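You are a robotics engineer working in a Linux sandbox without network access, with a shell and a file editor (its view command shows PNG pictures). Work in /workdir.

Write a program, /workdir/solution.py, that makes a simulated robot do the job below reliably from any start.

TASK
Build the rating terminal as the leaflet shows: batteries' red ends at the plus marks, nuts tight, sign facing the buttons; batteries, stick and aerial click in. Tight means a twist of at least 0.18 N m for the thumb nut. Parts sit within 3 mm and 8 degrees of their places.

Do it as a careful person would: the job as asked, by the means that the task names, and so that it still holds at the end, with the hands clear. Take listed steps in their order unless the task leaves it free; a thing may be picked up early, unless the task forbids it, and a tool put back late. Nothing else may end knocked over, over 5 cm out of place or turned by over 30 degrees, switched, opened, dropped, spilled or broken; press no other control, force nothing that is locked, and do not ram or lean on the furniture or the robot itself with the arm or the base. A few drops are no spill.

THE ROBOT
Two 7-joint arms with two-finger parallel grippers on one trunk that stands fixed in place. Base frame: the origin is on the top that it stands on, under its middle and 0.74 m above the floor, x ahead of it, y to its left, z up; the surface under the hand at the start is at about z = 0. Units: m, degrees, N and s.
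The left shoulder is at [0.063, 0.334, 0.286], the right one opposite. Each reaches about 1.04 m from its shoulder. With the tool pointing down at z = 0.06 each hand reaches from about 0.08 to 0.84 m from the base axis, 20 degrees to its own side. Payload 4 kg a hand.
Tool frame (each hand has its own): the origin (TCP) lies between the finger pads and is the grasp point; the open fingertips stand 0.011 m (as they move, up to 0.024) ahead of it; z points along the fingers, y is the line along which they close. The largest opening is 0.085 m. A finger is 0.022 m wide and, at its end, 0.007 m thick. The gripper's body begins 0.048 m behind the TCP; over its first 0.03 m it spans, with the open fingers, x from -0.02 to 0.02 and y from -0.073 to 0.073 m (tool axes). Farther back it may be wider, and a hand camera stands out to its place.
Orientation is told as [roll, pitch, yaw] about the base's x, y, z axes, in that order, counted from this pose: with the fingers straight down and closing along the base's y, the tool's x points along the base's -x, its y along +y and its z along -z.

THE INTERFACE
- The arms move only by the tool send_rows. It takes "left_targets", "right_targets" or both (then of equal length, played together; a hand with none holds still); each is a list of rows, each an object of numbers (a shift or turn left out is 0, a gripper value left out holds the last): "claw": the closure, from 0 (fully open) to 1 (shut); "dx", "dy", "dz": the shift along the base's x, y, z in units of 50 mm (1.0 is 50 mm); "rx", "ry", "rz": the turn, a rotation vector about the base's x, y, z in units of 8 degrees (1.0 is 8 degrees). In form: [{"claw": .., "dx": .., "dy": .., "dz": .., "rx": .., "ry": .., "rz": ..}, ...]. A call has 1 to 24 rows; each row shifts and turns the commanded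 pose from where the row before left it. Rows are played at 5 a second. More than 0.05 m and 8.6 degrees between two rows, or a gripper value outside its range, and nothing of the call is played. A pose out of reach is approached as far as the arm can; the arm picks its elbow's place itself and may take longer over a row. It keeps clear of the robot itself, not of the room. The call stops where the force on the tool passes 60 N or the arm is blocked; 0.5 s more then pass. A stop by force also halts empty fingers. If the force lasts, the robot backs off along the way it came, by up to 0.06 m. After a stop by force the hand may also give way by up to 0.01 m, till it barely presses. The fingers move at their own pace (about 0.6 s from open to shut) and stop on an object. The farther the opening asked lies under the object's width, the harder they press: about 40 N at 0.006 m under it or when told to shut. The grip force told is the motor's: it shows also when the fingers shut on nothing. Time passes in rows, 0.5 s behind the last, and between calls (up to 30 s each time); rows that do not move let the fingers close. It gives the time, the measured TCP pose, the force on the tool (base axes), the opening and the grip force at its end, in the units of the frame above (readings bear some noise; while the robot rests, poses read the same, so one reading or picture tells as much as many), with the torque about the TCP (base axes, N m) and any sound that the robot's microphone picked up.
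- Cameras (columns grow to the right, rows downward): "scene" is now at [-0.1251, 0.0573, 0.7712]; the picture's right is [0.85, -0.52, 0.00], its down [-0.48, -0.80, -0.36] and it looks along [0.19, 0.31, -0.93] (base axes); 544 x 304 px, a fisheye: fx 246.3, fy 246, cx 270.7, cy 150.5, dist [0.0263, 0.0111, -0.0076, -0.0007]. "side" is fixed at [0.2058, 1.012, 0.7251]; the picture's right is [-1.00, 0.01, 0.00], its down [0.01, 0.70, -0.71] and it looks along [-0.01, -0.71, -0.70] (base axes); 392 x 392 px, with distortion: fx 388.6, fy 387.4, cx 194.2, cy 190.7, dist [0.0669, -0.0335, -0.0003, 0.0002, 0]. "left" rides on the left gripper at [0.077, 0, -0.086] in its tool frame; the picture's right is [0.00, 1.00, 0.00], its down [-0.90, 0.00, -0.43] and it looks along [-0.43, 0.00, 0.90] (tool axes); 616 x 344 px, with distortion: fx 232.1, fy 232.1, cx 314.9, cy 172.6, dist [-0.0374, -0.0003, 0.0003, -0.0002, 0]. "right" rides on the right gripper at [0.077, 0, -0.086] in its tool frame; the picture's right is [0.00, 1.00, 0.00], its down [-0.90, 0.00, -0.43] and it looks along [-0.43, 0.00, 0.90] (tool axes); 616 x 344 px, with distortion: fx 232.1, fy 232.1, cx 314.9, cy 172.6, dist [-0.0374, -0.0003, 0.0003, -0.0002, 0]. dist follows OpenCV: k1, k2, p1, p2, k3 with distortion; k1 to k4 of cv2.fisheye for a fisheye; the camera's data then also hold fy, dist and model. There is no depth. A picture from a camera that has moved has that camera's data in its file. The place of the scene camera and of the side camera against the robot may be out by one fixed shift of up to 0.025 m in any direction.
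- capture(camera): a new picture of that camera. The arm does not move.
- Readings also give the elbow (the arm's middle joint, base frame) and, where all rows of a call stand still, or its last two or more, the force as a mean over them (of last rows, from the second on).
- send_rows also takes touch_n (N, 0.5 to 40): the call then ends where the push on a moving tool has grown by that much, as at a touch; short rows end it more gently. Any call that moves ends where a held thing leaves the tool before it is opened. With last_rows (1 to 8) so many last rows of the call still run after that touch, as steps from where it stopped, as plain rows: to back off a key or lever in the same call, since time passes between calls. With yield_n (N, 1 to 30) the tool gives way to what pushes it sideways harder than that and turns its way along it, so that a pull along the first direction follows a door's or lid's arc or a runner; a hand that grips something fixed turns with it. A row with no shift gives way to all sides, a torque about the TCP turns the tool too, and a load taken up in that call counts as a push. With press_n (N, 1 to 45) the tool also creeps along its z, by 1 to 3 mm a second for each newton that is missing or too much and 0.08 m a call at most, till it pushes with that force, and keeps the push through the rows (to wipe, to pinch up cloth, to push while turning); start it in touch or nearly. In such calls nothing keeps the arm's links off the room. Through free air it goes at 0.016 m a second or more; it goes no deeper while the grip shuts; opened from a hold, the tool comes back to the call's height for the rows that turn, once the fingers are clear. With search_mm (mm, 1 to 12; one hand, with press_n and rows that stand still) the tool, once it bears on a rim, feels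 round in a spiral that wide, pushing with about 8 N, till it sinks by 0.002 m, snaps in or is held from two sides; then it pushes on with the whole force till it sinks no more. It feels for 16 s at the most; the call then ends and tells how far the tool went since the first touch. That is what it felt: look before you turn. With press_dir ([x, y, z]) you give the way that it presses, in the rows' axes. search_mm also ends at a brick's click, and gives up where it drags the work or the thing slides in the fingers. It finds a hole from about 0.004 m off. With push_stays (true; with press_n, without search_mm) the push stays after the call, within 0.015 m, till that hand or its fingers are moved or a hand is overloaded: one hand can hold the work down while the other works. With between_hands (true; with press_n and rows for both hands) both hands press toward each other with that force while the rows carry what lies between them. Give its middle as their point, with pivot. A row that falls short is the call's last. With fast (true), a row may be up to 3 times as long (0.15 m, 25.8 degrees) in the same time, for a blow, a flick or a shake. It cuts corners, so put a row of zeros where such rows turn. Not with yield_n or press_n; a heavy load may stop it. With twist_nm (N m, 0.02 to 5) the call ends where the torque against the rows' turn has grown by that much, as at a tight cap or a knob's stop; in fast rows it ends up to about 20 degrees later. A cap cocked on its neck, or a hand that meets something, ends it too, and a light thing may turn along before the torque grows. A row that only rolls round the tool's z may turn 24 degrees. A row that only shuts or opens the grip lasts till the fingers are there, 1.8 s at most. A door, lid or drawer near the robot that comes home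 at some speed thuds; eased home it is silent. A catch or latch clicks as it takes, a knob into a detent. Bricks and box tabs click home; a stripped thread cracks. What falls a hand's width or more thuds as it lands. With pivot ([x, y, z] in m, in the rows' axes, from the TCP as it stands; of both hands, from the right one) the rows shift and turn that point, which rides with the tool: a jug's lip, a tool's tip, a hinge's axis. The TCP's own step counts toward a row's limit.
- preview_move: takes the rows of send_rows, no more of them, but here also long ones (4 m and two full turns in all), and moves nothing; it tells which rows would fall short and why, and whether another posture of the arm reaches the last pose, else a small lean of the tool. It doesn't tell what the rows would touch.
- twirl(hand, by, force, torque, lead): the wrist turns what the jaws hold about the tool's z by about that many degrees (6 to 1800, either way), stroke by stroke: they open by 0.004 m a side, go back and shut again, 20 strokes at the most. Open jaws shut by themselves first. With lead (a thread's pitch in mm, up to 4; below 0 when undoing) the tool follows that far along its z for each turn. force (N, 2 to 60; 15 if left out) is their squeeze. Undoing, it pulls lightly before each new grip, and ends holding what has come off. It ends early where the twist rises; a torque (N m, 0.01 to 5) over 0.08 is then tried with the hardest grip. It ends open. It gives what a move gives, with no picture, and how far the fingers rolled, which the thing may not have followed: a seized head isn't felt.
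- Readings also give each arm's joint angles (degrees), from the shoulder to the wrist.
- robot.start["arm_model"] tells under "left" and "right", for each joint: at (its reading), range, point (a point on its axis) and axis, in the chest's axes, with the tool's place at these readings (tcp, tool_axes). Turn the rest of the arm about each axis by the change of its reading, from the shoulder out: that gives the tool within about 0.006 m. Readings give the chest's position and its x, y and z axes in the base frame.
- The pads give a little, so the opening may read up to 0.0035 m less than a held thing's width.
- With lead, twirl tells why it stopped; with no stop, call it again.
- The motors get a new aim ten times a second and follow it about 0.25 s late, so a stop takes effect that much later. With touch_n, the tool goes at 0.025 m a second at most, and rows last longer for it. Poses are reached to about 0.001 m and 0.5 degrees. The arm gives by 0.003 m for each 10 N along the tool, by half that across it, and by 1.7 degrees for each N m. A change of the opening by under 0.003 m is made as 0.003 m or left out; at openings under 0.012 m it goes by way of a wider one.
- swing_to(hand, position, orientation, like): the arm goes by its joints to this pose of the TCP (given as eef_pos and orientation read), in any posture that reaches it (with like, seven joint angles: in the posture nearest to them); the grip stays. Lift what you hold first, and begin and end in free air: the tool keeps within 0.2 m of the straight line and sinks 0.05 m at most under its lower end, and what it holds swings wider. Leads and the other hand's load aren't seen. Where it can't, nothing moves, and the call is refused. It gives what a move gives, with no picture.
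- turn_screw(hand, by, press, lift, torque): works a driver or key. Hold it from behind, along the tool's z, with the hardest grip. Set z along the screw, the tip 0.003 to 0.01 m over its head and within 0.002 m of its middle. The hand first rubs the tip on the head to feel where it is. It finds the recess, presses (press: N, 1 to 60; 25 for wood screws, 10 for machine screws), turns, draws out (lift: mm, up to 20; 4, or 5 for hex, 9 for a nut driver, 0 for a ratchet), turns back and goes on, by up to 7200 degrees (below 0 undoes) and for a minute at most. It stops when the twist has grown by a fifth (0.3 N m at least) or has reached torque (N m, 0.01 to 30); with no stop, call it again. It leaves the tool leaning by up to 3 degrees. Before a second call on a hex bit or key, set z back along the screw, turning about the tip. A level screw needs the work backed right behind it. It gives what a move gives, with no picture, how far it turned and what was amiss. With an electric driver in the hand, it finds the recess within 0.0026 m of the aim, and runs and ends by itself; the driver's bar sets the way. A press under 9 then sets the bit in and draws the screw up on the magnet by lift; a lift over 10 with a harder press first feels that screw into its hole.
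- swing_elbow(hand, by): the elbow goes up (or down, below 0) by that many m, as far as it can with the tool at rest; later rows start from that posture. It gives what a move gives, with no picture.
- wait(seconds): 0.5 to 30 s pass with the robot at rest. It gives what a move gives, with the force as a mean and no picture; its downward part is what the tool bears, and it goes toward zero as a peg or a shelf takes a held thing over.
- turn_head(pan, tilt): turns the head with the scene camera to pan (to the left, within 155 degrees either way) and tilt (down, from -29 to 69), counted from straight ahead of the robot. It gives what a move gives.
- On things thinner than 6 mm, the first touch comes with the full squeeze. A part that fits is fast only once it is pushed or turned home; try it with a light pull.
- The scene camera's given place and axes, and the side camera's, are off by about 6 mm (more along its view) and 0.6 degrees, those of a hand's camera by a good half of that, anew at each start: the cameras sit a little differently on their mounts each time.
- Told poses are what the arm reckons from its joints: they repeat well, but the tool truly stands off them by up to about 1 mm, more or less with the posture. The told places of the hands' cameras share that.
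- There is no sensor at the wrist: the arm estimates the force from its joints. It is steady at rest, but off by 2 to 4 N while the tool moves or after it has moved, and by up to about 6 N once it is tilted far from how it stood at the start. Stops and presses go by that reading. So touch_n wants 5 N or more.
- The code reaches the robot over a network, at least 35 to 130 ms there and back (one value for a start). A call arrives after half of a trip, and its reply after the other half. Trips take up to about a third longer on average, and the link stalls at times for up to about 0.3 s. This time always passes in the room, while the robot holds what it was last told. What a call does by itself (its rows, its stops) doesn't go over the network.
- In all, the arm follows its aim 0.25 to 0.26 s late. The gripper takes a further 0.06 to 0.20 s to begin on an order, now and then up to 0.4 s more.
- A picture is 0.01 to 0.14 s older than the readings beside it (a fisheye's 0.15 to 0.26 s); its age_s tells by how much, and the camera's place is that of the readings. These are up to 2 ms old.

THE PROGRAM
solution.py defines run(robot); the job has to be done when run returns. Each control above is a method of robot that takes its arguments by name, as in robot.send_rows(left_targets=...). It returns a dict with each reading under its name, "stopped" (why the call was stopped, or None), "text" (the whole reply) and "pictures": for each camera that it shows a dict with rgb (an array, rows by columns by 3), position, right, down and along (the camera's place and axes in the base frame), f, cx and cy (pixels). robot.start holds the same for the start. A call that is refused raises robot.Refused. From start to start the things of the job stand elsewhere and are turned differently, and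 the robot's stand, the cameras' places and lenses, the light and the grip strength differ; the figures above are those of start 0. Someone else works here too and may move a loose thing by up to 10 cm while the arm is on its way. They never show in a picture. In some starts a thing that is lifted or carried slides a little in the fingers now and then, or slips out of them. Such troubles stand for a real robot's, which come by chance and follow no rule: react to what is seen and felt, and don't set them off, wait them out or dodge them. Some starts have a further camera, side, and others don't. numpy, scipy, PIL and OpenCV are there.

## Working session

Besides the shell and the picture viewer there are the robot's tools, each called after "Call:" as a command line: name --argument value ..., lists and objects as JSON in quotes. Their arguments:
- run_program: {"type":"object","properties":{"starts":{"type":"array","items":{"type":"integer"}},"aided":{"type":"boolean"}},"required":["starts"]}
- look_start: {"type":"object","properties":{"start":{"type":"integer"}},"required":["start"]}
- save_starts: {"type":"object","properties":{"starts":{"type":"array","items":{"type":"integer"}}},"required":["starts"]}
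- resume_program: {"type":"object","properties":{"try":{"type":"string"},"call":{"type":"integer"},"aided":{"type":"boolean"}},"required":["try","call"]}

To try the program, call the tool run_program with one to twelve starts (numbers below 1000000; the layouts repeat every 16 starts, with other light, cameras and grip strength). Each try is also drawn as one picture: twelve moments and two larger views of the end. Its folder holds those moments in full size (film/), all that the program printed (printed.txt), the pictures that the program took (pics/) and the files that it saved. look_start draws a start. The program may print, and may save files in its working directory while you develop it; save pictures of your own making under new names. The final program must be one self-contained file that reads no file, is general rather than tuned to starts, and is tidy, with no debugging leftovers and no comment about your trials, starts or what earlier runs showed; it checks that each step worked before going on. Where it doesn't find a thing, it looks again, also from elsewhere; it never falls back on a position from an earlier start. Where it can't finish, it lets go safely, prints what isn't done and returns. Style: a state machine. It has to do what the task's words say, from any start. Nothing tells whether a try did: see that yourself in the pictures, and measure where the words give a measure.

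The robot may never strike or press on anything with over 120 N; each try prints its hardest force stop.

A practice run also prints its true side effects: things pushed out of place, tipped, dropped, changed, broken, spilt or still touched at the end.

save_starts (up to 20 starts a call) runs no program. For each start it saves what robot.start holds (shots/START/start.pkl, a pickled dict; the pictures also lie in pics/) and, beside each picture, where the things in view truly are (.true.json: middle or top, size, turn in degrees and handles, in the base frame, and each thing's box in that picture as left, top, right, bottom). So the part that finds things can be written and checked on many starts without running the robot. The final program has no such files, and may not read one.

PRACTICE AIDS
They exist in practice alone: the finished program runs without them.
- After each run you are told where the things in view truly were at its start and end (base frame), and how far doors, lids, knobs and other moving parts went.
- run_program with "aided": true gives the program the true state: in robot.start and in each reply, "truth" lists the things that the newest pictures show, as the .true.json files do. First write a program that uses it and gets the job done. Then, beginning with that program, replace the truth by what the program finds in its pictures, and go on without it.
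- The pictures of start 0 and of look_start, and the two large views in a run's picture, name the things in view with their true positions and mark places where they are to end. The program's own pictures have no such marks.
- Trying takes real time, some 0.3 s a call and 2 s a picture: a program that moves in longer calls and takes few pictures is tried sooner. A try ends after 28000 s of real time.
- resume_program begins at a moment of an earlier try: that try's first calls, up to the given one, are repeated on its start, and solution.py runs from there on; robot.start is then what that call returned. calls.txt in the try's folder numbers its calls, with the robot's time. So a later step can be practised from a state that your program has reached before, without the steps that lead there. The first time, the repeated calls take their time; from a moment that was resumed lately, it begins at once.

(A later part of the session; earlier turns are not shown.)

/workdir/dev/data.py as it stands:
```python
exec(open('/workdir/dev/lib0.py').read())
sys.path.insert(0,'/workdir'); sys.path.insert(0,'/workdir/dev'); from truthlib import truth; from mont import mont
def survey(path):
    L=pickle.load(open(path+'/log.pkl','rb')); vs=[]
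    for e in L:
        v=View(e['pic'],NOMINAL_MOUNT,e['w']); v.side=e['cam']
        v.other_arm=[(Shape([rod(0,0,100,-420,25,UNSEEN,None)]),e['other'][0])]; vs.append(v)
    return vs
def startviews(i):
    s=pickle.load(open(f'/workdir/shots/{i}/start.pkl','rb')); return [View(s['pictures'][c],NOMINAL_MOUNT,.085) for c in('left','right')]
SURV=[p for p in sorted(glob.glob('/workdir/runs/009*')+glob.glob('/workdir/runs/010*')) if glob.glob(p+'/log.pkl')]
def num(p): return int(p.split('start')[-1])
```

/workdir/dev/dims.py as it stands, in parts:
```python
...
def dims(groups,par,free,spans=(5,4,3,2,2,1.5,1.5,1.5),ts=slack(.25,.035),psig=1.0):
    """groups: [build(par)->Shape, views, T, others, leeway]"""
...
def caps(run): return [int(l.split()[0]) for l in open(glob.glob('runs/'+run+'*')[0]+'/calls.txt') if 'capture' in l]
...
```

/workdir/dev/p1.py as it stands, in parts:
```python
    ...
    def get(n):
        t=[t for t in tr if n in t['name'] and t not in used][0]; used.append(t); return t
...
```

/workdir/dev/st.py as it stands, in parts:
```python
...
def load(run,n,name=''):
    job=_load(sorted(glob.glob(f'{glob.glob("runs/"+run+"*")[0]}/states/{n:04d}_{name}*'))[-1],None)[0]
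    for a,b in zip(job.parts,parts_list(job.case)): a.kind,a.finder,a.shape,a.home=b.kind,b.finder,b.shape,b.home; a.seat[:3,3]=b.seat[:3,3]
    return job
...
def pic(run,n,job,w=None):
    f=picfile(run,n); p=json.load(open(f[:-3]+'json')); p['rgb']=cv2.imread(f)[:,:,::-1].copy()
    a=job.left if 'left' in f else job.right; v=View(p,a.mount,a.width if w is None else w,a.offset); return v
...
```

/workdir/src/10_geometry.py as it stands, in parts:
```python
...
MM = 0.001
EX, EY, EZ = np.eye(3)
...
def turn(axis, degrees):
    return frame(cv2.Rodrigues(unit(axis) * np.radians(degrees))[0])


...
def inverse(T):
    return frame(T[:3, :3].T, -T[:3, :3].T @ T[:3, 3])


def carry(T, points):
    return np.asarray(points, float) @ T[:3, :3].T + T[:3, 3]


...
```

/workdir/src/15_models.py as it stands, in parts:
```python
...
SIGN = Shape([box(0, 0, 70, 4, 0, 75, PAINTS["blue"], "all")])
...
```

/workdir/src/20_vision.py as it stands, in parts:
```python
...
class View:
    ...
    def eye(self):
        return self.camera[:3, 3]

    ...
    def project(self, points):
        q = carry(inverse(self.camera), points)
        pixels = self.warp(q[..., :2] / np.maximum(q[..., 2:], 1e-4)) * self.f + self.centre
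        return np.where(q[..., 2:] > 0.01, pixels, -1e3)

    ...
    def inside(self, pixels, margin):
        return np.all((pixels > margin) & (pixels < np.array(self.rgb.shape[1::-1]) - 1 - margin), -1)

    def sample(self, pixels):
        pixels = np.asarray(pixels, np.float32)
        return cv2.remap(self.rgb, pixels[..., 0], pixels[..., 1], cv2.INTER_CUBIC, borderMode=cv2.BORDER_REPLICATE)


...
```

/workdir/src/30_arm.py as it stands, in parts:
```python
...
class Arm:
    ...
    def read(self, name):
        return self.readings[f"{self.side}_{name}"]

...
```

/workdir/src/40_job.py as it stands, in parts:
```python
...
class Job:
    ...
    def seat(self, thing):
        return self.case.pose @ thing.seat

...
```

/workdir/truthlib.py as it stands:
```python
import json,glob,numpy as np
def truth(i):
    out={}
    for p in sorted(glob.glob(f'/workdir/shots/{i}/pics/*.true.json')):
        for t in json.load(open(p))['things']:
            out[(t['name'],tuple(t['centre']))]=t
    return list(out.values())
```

```bash
cd /workdir && cat > /tmp/ik.py <<'E'
import pickle,numpy as np,cv2
np.set_printoptions(precision=1,suppress=True,linewidth=200)
data,model,chest=pickle.load(open('/workdir/runs/027_start0/ik.pkl','rb'))
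m=model['left']; P=np.array(m['point']); A=np.array(m['axis']); q0=np.array(m['at'])
def fk(q):
    T=np.eye(4); pts=[];ax=[]
    for p,a,d in zip(P,A,np.radians(q-q0)):
        pts.append(T[:3,:3]@p+T[:3,3]); ax.append(T[:3,:3]@a)
        S=np.eye(4); S[:3,:3]=cv2.Rodrigues(a/np.linalg.norm(a)*d)[0]; S[:3,3]=p-S[:3,:3]@p; T=T@S
    E=np.eye(4); E[:3,:3]=np.array(m['tool_axes']).T; E[:3,3]=m['tcp']; E=T@E
    pts=np.array(pts);ax=np.array(ax)
    return E,np.vstack([np.cross(ax,E[:3,3]-pts).T,ax.T]),pts
if __name__=='__main__':
  for k,((t0,_,_,a,_),(t,aim,pose,b,el)) in enumerate(zip(data,data[1:])):
    a,b=np.array(a),np.array(b); J=fk((a+b)/2)[1]; n=np.linalg.svd(J)[2][-1]; n*=np.sign(n[0])
    if k%3==0 or len(t)>1: print(t,b,np.array(el)*1e3,'null part %.2f of %.1f'%(n@(b-a),np.linalg.norm(b-a)))
E
python /tmp/ik.py
```

```text
a [  34.8   11.5   56.5   91.8   -9.7   81.8 -165. ] [138.  286.1 697. ] null part -0.03 of 7.5
a [  49.5   16.7   82.1   96.3  -16.7   81.6 -175.2] [151.  241.  687.2] null part 15.57 of 17.1
a [  50.    31.5  104.1  100.5  -30.8   88.  -175.1] [215.1 165.9 640.9] null part -8.24 of 9.9
a [  40.3   48.   118.7  103.9  -41.7  100.5 -175.2] [311.  137.1 562.9] null part -8.72 of 10.1
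b [  26.9   63.7  132.9  106.2  -47.8  117.3 -175.4] [404.9 173.  468. ] null part -8.93 of 10.1
b [  26.5   63.4  132.9  106.8  -47.8  117.2 -175.5] [406.  176.2 469.9] null part 0.05 of 0.6
b [  26.6   63.7  133.5  107.6  -47.7  116.8 -175.7] [406.  175.1 467.9] null part 0.05 of 0.7
b [  25.8   64.3  134.2  108.   -47.6  117.4 -175.3] [410.2 178.9 464. ] null part 0.03 of 0.3
c [  29.4   68.   135.3  114.6  -47.6  116.  -174.8] [409.  152.2 439.9] null part 0.05 of 8.3
c [  34.8   76.6  137.4  124.8  -48.7  116.9 -173.4] [406.  108.9 379. ] null part -0.01 of 0.2
d [  34.2   77.   138.   124.9  -48.5  117.5 -175.5] [408.9 112.  375.7] null part 0.05 of 2.4
d [  33.8   76.6  138.1  125.6  -48.3  117.2 -175.4] [410.1 114.8 379. ] null part 0.05 of 0.7
d [  33.6   76.7  138.4  126.1  -47.9  117.  -175.6] [411.1 116.9 379. ] null part -0.03 of 0.4
d [  32.8   77.   139.3  126.9  -47.5  117.3 -175.4] [414.1 121.  377. ] null part 0.04 of 0.7
d [  32.4   76.8  139.5  127.2  -47.2  117.1 -175.6] [416.1 124.  378.2] null part 0.03 of 0.3
e* [ 49.7  49.5 115.7 125.8 -43.6  85.7 -94. ] [280.9  93.2 555. ] null part 3.97 of 96.4
f* [ 63.8  21.3  96.7 125.3 -22.5  60.3 -21.7] [141.1 193.2 676.2] null part -2.40 of 87.6
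g [ 85.4  35.8 110.9 125.3 -33.3  73.8 -44.9] [ 94.   80.9 624. ] null part -0.06 of 12.9
g [ 96.2  49.6 115.  119.3 -43.   89.5 -72.9] [ 39.1   5.9 554. ] null part 0.09 of 12.8
still [ 99.8  56.9 115.4 112.3 -49.6  99.4 -94. ] [ 14.1 -22.9 510.9] null part 0.13 of 0.3
still [ 99.8  56.9 115.4 112.3 -49.6  99.4 -94. ] [ 14.1 -22.9 510.9] null part 0.00 of 0.0
still [ 99.8  56.9 115.4 112.3 -49.6  99.4 -94. ] [ 14.1 -22.9 510.9] null part 0.00 of 0.0
loop* [  25.8   30.   108.1   89.5  -29.4  101.7 -117.8] [260.1 248.9 646.9] null part 15.01 of 88.0
loop* [ 77.3  34.7 139.8 105.7 -33.8 103.7 -86.5] [129.   95.9 629. ] null part -2.89 of 70.3
loop* [111.6  48.1 139.2 133.5 -27.5  88.3 -47.2] [-41.2  30.  564.1] null part -1.33 of 62.9
loop* [  62.8   55.3  104.2  103.6  -53.   109.2 -171. ] [231.8  25.  520. ] null part 43.79 of 144.8
loop* [  30.6   21.8  101.2   89.7  -22.4   96.2 -127.5] [206.1 258.9 673.8] null part 5.43 of 73.2
loop* [ 85.6  30.3 139.7 105.5 -31.   99.1 -93. ] [ 93.  116.  646.9] null part -3.51 of 78.1
loop* [117.6  43.5 137.8 133.2 -26.3  84.3 -54.3] [-61.   63.1 587.9] null part -1.68 of 60.9
loop* [  63.    55.3  104.2  103.6  -53.1  109.  -171.1] [231.1  25.1 520. ] null part 32.55 of 141.8
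loop* [  30.7   21.9  101.1   89.8  -22.6   96.2 -127.4] [207. 258. 674.] null part 5.32 of 73.2
loop* [ 85.9  30.5 140.  105.5 -31.1  98.9 -93.1] [ 91.9 115.3 646. ] null part -3.37 of 78.3
loop* [117.7  43.7 137.2 133.1 -26.5  84.1 -55. ] [-61.9  61.8 586.9] null part -1.53 of 60.4
loop* [  62.9   55.2  103.8  103.4  -53.1  109.  -171.3] [231.1  25.1 520.9] null part 32.47 of 141.4
up [  63.9   50.4   98.9  103.4  -50.9  103.7 -175.1] [216.2  41.1 548.9] null part 9.77 of 9.8
down [  63.6   52.3  100.9  103.4  -51.8  105.7 -173.5] [220.9  33.9 538.1] null part -3.88 of 3.9
down [  63.    55.1  103.8  103.4  -53.1  108.8 -171.2] [230.1  25.  522. ] null part -5.76 of 5.8
h [  63.3   54.2  101.7  103.   -52.1  107.1 -165.1] [226.9  28.  527. ] null part 0.22 of 6.8
h [  63.8   51.5   95.6  102.1  -49.1  101.8 -146.8] [218.   37.2 543.1] null part 0.17 of 6.7
h [  64.9   49.3   90.8  102.2  -46.5   96.  -128.1] [208.   41.9 554.9] null part -0.24 of 6.7
h [  66.8   46.7   86.6  103.4  -43.6   89.4 -109.4] [193.   49.1 570.1] null part 1.16 of 7.4
h [ 68.2  43.2  81.4 105.4 -40.2  81.4 -91.2] [178.9  62.  587.9] null part -0.29 of 7.4
h [ 69.2  39.9  76.9 108.1 -37.6  73.6 -72.2] [167.   77.1 604.9] null part -0.25 of 7.4
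h [ 69.1  35.1  71.  111.7 -34.7  64.5 -53.6] [157.2 103.1 626.1] null part -0.41 of 7.7
h [ 67.   30.8  64.7 115.6 -32.9  55.9 -33.1] [155.2 130.  644. ] null part -0.36 of 8.0
```

```bash
cd /workdir && cat dev/truthlib.py 2>/dev/null | head -30; ls dev/*.py *.py | tr '\n' ' '; python - <<'E'
import pickle,json,glob,numpy as np
np.set_printoptions(precision=2,suppress=True,linewidth=200)
for k in range(16):
    s=pickle.load(open(f'shots/{k}/start.pkl','rb')); T={}
    for f in glob.glob(f'shots/{k}/pics/*.true.json'):
        d=json.load(open(f)); d=d if isinstance(d,list) else d.get('things',d)
        for x in d: T[x['name'],tuple(x['centre'])]=x
    g=lambda n:[np.array(x['centre'][:2]) for x in T.values() if x['name']==n]
    ys=[x['centre'][1] for x in T.values() if x['centre'][2]<0.06 and any(w in x['name'] for w in('button','battery','nut','board','face'))]
    print(k,'elbowR',np.array(s['right_elbow']),'R',np.array(s['right_eef_pos']),'j7',s['left_joint angles'][-1],s['right_joint angles'][-1],'case',*g('terminal case'),'tray',*g('parts holder'),'leaf',*g('leaflet'),'y',min(ys),max(ys))
E
cat dev/mock.py | head -70
```

```text
dev/ba.py dev/base.py dev/c1.py dev/d1.py dev/d2.py dev/data.py dev/dims.py dev/e1.py dev/e2.py dev/e3.py dev/e4.py dev/ed.py dev/g1.py dev/g2.py dev/g3.py dev/g4.py dev/g5.py dev/g6.py dev/g7.py dev/g8.py dev/harness.py dev/l1.py dev/lib0.py dev/mock.py dev/mont.py dev/p1.py dev/p2.py dev/r1.py dev/st.py dev/t1.py dev/w1.py dev/x.py solution.py truthlib.py 0 elbowR [ 0.17 -0.24  0.68] R [ 0.38 -0.02  0.3 ] j7 -158.0 134.4 case [0.3  0.27] tray leaf y -0.188 0.601
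1 elbowR [ 0.17 -0.26  0.69] R [ 0.37 -0.04  0.29] j7 -157.7 135.1 case [0.24 0.27] tray leaf y -0.161 0.642
2 elbowR [ 0.24 -0.46  0.64] R [ 0.48 -0.26  0.3 ] j7 144.0 140.6 case [0.25 0.19] tray leaf y -0.317 0.464
3 elbowR [ 0.19 -0.17  0.65] R [0.37 0.06 0.24] j7 -154.2 128.5 case [0.24 0.41] tray leaf y -0.053 0.75
4 elbowR [ 0.18 -0.22  0.67] R [ 0.38 -0.    0.25] j7 -136.9 134.0 case [0.3  0.26] tray leaf y -0.211 0.604
5 elbowR [ 0.26 -0.43  0.64] R [ 0.49 -0.23  0.24] j7 140.4 141.0 case [0.32 0.22] tray leaf y -0.288 0.581
6 elbowR [ 0.25 -0.39  0.66] R [ 0.47 -0.58  0.25] j7 123.2 -137.1 case [0.3  0.07] tray leaf y -0.394 0.421
7 elbowR [ 0.22 -0.33  0.67] R [ 0.44 -0.12  0.28] j7 -141.9 138.5 case [0.28 0.29] tray leaf y -0.201 0.594
8 elbowR [ 0.25 -0.49  0.62] R [ 0.47 -0.27  0.29] j7 139.0 135.7 case [0.24 0.17] tray leaf y -0.305 0.565
9 elbowR [ 0.23 -0.42  0.66] R [ 0.47 -0.27  0.24] j7 138.5 148.7 case [0.29 0.23] tray leaf y -0.267 0.565
10 elbowR [ 0.26 -0.4   0.65] R [ 0.5  -0.2   0.28] j7 150.1 142.0 case [0.23 0.26] tray leaf y -0.252 0.577
11 elbowR [ 0.15 -0.3   0.7 ] R [ 0.37 -0.08  0.33] j7 144.2 137.1 case [0.27 0.26] tray leaf y -0.18 0.621
12 elbowR [ 0.22 -0.22  0.66] R [ 0.5  -0.34  0.24] j7 -147.2 -156.6 case [0.26 0.34] tray leaf y -0.09 0.623
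13 elbowR [ 0.21 -0.34  0.68] R [ 0.44 -0.14  0.3 ] j7 -139.9 140.5 case [0.28 0.27] tray leaf y -0.191 0.601
14 elbowR [ 0.19 -0.56  0.62] R [ 0.42 -0.34  0.32] j7 141.5 138.5 case [0.25 0.17] tray leaf y -0.323 0.482
15 elbowR [ 0.18 -0.22  0.68] R [ 0.38 -0.01  0.25] j7 -155.0 134.7 case [0.27 0.26] tray leaf y -0.105 0.583
# crude kinematic stand-in for the robot, to catch program errors offline
import sys,os,runpy
exec(open('/workdir/dev/p1.py').read().split("if __name__")[0])
class Refused(Exception): pass
class Mock:
    Refused=Refused
    def __init__(s,i):
        s.case,s.parts,s.tray=scene(i); s0=pickle.load(open(f'/workdir/shots/{i}/start.pkl','rb')); s.pic=s0['pictures']['left']; s.t=0
        s.T={h:pointing(s0[h+'_eef_pos'],0) for h in('left','right')}; s.w={h:.085 for h in s.T}; s.hold={}; s.start=s.reply(); s.n=0; s.events={}
        s.rays=None
    def reply(s,stopped=None,text='every row is in reach'):
        r=dict(time=s.t,stopped=stopped,text=text+'\n'+(stopped or ''),pictures={})
        for h,T in s.T.items():
            r.update({h+'_eef_pos':list(T[:3,3]),h+'_orientation':list(Rotation.from_matrix(T[:3,:3]@TOOL_DOWN).as_euler('xyz',degrees=True)),h+'_grip_width':s.w[h],h+'_grasp_force':0,h+'_wrist_force':[0,0,0],h+'_torque':[0,0,0],h+'_elbow':[0.1,.33 if h=='left' else -.33,.7],h+'_joint angles':[0]*7})
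        return r
    def preview_move(s,**k): return s.reply()
    def wait(s,**k): return s.reply()
    def floor(s,p):
        for q in parts_list(s.case):
            g=s.case.pose@q.seat
            if q.name==p.name and length((g-p.pose)[:2,3])<.004: return g[2,3]-p.pose[2,3]
        return levels([(TRAY,s.tray)],p.pose[:3,3])[0]-carry(p.pose,p.shape.corners)[:,2].min()
    def send_rows(s,**k):
        h='left' if 'left_targets' in k else 'right'; text=''; stopped=None
        for r in k[h+'_targets']:
            s.t+=.2; T=s.T[h]; g=lambda *a:np.array([r.get(x,0) for x in a],float)
            assert length(g('dx','dy','dz'))<=(3 if k.get('fast') else 1) and length(g('rx','ry','rz'))<=(3.2 if k.get('fast') else 1.075) or (length(g('rx','ry','rz'))<=3 and abs(unit(g('rx','ry','rz'))@T[:3,2])>.999),r
            s.T[h]=frame(Rotation.from_rotvec(g('rx','ry','rz')*8,degrees=True).as_matrix()@T[:3,:3],T[:3,3]+g('dx','dy','dz')*.05-(.003*EZ if 'press_n' in k else 0))
            if h in s.hold:
                p,H=s.hold[h]; p.pose=s.T[h]@H; d=s.floor(p)
                if d>1e-4 and ('touch_n' in k or 'press_n' in k):
                    s.T[h]=moved(s.T[h],d*EZ); p.pose=s.T[h]@H; text='heard: snap'
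                    if 'touch_n' in k: stopped='changed by as much as was asked'; break
            if 'claw' in r:
                w=(1-r['claw'])*.085
                if w>s.w[h]: s.hold.pop(h,None)
                else:
                    for p in s.parts:
                        q=carry(inverse(s.T[h])@p.pose,p.shape.balls(.002)[:,:3]); q=q[(abs(q[:,0])<.011)&(q[:,2]<fingertip(w+.02))&(q[:,2]>-.015)&(abs(q[:,1])<s.w[h]/2+.001)]
                        if len(q) and np.ptp(q[:,1])>w:
                            w=np.ptp(q[:,1]); H=inverse(s.T[h])@p.pose; H[1,3]-=(q[:,1].max()+q[:,1].min())/2; s.hold[h]=(p,H); p.pose=s.T[h]@H
                s.w[h]=w
        s.n+=1
        if s.n in s.events: stopped=s.events[s.n](s,h) or stopped
        return s.reply(stopped,text)
    def twirl(s,**k): s.hold.clear(); s.w[k['hand']]+=.008; return s.reply(text='twist')
    def capture(s,camera):
        C=s.T[camera]@NOMINAL_MOUNT; p=dict(s.pic,position=C[:3,3],right=C[:3,0],down=C[:3,1],along=C[:3,2]); v=View(p,NOMINAL_MOUNT,s.w[camera])
        if s.rays is None: s.rays=v.rays(np.stack(np.meshgrid(np.arange(616.),np.arange(344.)),-1).reshape(-1,2))@C[:3,:3]
        b=[(TRUNK,np.eye(4)),(TRAY,s.tray),(CASE,s.case.pose),(Shape([box(0,-100,3000,200,0,1500,WHITE)]),shift(0,-.55,0)),(Shape([box(0,100,3000,200,0,1,GREY)]),shift(0,.95,0)),
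           (Shape([box(0,95,430,190,0,20,WHITE)]),level(.5,.2,0,-88)),(finger_shape(s.w[camera],True),s.T[camera])]+[(q.shape,q.pose) for q in s.parts]
        b+=[(Shape([patch(x+20,16,2.6,9,FLOOR,(235,60,50)) for x in BAYS]),s.case.pose)]
        p['rgb']=cv2.GaussianBlur(cast(b,C[:3,3],s.rays@C[:3,:3].T)[1].reshape(344,616,3),(0,0),.8).astype(np.uint8)
        r=s.reply(); r['pictures']={camera:p}; return r
if __name__=='__main__':
    os.makedirs('/tmp/mock',exist_ok=True); os.chdir('/tmp/mock'); m=Mock(int(sys.argv[1]))
    if sys.argv[2:]: exec(sys.argv[2])
    runpy.run_path('/workdir/solution.py')['run'](m)
```

```bash
cd /workdir; for d in runs/010_start3[3-7] runs/010_start40 runs/019_start0 runs/023_start0 runs/025_start0 runs/026_start0 runs/027_start0; do echo $d $(stat -c '%y' $d/solution.py $d/log.txt $d/film.png $d/calls.txt 2>/dev/null | cut -c12-19) $(wc -l < $d/calls.txt) $(ls $d/pics | wc -l); done; grep cpu runs/026_start0/log.txt | tr -d '\n'; stat -c '%y %n' runs/026_start0/states/* | cut -c12-19,36- | head -40 | tr '\n' ' '; cat dev/p1.py
```

```text
runs/010_start33 12:36:41 00:00:00 00:00:00 33 24
runs/010_start34 12:36:31 00:00:00 00:00:00 34 24
runs/010_start35 12:36:41 00:00:00 00:00:00 7 8
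runs/010_start36 12:36:31 00:00:00 00:00:00 33 24
runs/010_start37 12:36:40 00:00:00 00:00:00 34 24
runs/010_start40 12:36:30 00:00:00 00:00:00 34 24
runs/019_start0 13:46:43 13:51:52 00:00:00 00:00:00 434 52
runs/023_start0 14:30:06 14:37:40 00:00:00 00:00:00 662 0
runs/025_start0 14:58:51 15:07:03 00:00:00 00:00:00 460 0
runs/026_start0 15:11:06 15:33:52 00:00:00 00:00:00 780 146
runs/027_start0 15:37:17 00:00:00 00:00:00 95 8
15:18:56 runs/026_start0/states/0458_choose.pkl 15:19:06 runs/026_start0/states/0465_pick.pkl 15:19:24 runs/026_start0/states/0477_align.pkl 15:19:32 runs/026_start0/states/0481_insert.pkl 15:19:38 runs/026_start0/states/0482_tighten.pkl 15:27:13 runs/026_start0/states/0509_choose.pkl 15:27:22 runs/026_start0/states/0516_pick.pkl 15:27:41 runs/026_start0/states/0528_align.pkl 15:27:49 runs/026_start0/states/0532_insert.pkl 15:28:30 runs/026_start0/states/0537_release.pkl 15:28:35 runs/026_start0/states/0540_choose.pkl 15:28:47 runs/026_start0/states/0549_pick.pkl 15:29:04 runs/026_start0/states/0561_align.pkl 15:29:12 runs/026_start0/states/0568_insert.pkl 15:29:38 runs/026_start0/states/0575_release.pkl 15:29:43 runs/026_start0/states/0578_choose.pkl 15:29:59 runs/026_start0/states/0587_pick.pkl 15:30:19 runs/026_start0/states/0599_align.pkl 15:30:28 runs/026_start0/states/0605_insert.pkl 15:30:37 runs/026_start0/states/0606_release.pkl 15:30:49 runs/026_start0/states/0615_choose.pkl 15:30:49 runs/026_start0/states/0615_recover.pkl 15:31:06 runs/026_start0/states/0628_choose.pkl 15:31:06 runs/026_start0/states/0628_recover.pkl 15:31:41 runs/026_start0/states/0659_choose.pkl 15:31:41 runs/026_start0/states/0659_recover.pkl 15:31:59 runs/026_start0/states/0673_choose.pkl 15:31:59 runs/026_start0/states/0673_recover.pkl 15:32:11 runs/026_start0/states/0685_choose.pkl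 15:32:11 runs/026_start0/states/0685_recover.pkl 15:32:42 runs/026_start0/states/0713_choose.pkl 15:32:42 runs/026_start0/states/0713_recover.pkl 15:33:00 runs/026_start0/states/0727_choose.pkl 15:33:00 runs/026_start0/states/0727_recover.pkl 15:33:10 runs/026_start0/states/0739_choose.pkl 15:33:10 runs/026_start0/states/0739_recover.pkl 15:33:22 runs/026_start0/states/0751_choose.pkl 15:33:22 runs/026_start0/states/0751_recover.pkl 15:33:36 runs/026_start0/states/0766_choose.pkl 15:33:36 runs/026_start0/states/0766_recover.pkl exec(open('/workdir/dev/data.py').read())
import time
NAMES=dict(zip(BUTTON_COLOURS,('one','two','three','four','five')))
def scene(i):
    tr=truth(i); case=Thing('case',CASE_FINDER); parts=parts_list(case); used=[]
    def get(n):
        t=[t for t in tr if n in t['name'] and t not in used][0]; used.append(t); return t
    t=get('case'); case.pose=level(*(np.array(t['centre'])-carry(turn(EZ,t['yaw']),(0,0,0)))[:2],0,t['yaw'])
    for p in parts:
        n=NAMES[p.name.split()[0]] if 'button' in p.name else p.name; t=get(n); A=turn(EZ,t['yaw'])
        if n=='battery': A=A@turn(EY,90)
        if n=='thumb nut' and t['tilt']>60: A=A@turn(EX,90)
        p.pose=moved(A,np.array(t['centre'])-carry(A,p.shape.middle))
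    tray=moved(parts[-1].pose,(0,0,0))@shift(0,-.087,0); tray[2,3]=0
    return case,parts,tray
class R(dict):
    def __missing__(s,k): return [0,0,0]
if __name__=='__main__':
  arms=[Arm(None,R(),s) for s in('left','right')]
  for i in map(int,sys.argv[1:] or range(16)):
    case,parts,tray=scene(i); out=[]; t0=time.time()
    for p in parts:
        bodies=[(TRUNK,np.eye(4)),(TRAY,tray),(CASE,case.pose)]+[(q.shape,q.pose) for q in parts if q is not p]
        goal=case.pose@p.seat; m=best_move(Grasps(p.kind,p.pose,arms,bodies),Grasps(p.kind,goal,arms,bodies,2.5))
        out.append(p.name.split()[0][:3]+('=NONE' if m is None else f"{m.arm.side[0].upper()}{m.cost:.0f}"+(f"/{angle(m.pick.tool[:3,2],-EZ):.0f},{angle(m.place.tool[:3,2],-EZ):.0f}" if angle(m.pick.tool[:3,2],-EZ)>5 else '')))
        p.pose=goal
    print(i,' '.join(out),round(time.time()-t0,1))ls: cannot access 'runs/023_start0/pics': No such file or directory
ls: cannot access 'runs/025_start0/pics': No such file or directory
```

```bash
cd /workdir && cat > /tmp/v.py <<'E'
exec(open('/workdir/dev/dims.py').read())
job=load('026',587,'pick'); sg=job.part
def face(v,T,side):
    x,z=np.meshgrid(np.arange(-40,40,.25),np.arange(80,-5,-.25))
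    P=np.stack([x*-side,np.full(x.shape,2.0*side),z],-1)*MM
    return np.clip(v.sample(v.project(carry(T,P))),0,255).astype(np.uint8)[:,:,::-1]
ims=[]
for v in job.views:
    e=carry(inverse(sg.pose),v.eye); print(e*1e3); ims.append(face(v,sg.pose,np.sign(e[1])))
for n in caps('026'):
    if 580<n<672 and n not in (594,597,600,602,604):
        v=pic('026',n,job); T=sg.pose if n<590 else job.seat(sg)@turn(EX,-3); e=carry(inverse(T),v.eye)
        if abs(e[1])>0.05 and v.inside(v.project(carry(T,SIGN.middle)),20): ims.append(face(v,T,np.sign(e[1]))); print(n,e*1e3)
ims=(ims+[0*ims[0]]*12)[:12]
cv2.imwrite('/tmp/o.png',np.vstack([np.hstack(ims[k:k+4]) for k in (0,4,8)]))
E
python /tmp/v.py
```

```text
[ 77.17  79.46 260.64]
[ 78.13  -1.13 216.26]
584 [ 77.17  79.46 260.64]
612 [ 71.68  57.95 259.22]
615 [-67.99  57.08 259.68]
619 [ 80.6   67.48 268.14]
625 [ 73.46  55.01 276.19]
628 [-66.31  59.46 275.11]
634 [246.02 -80.6  357.93]
637 [ 242.08 -211.88  352.56]
641 [389.25 -81.82 360.17]
653 [-77.44  62.61 370.87]
659 [  84.42 -152.13  358.82]
671 [ 422.31 -111.91  357.59]
```

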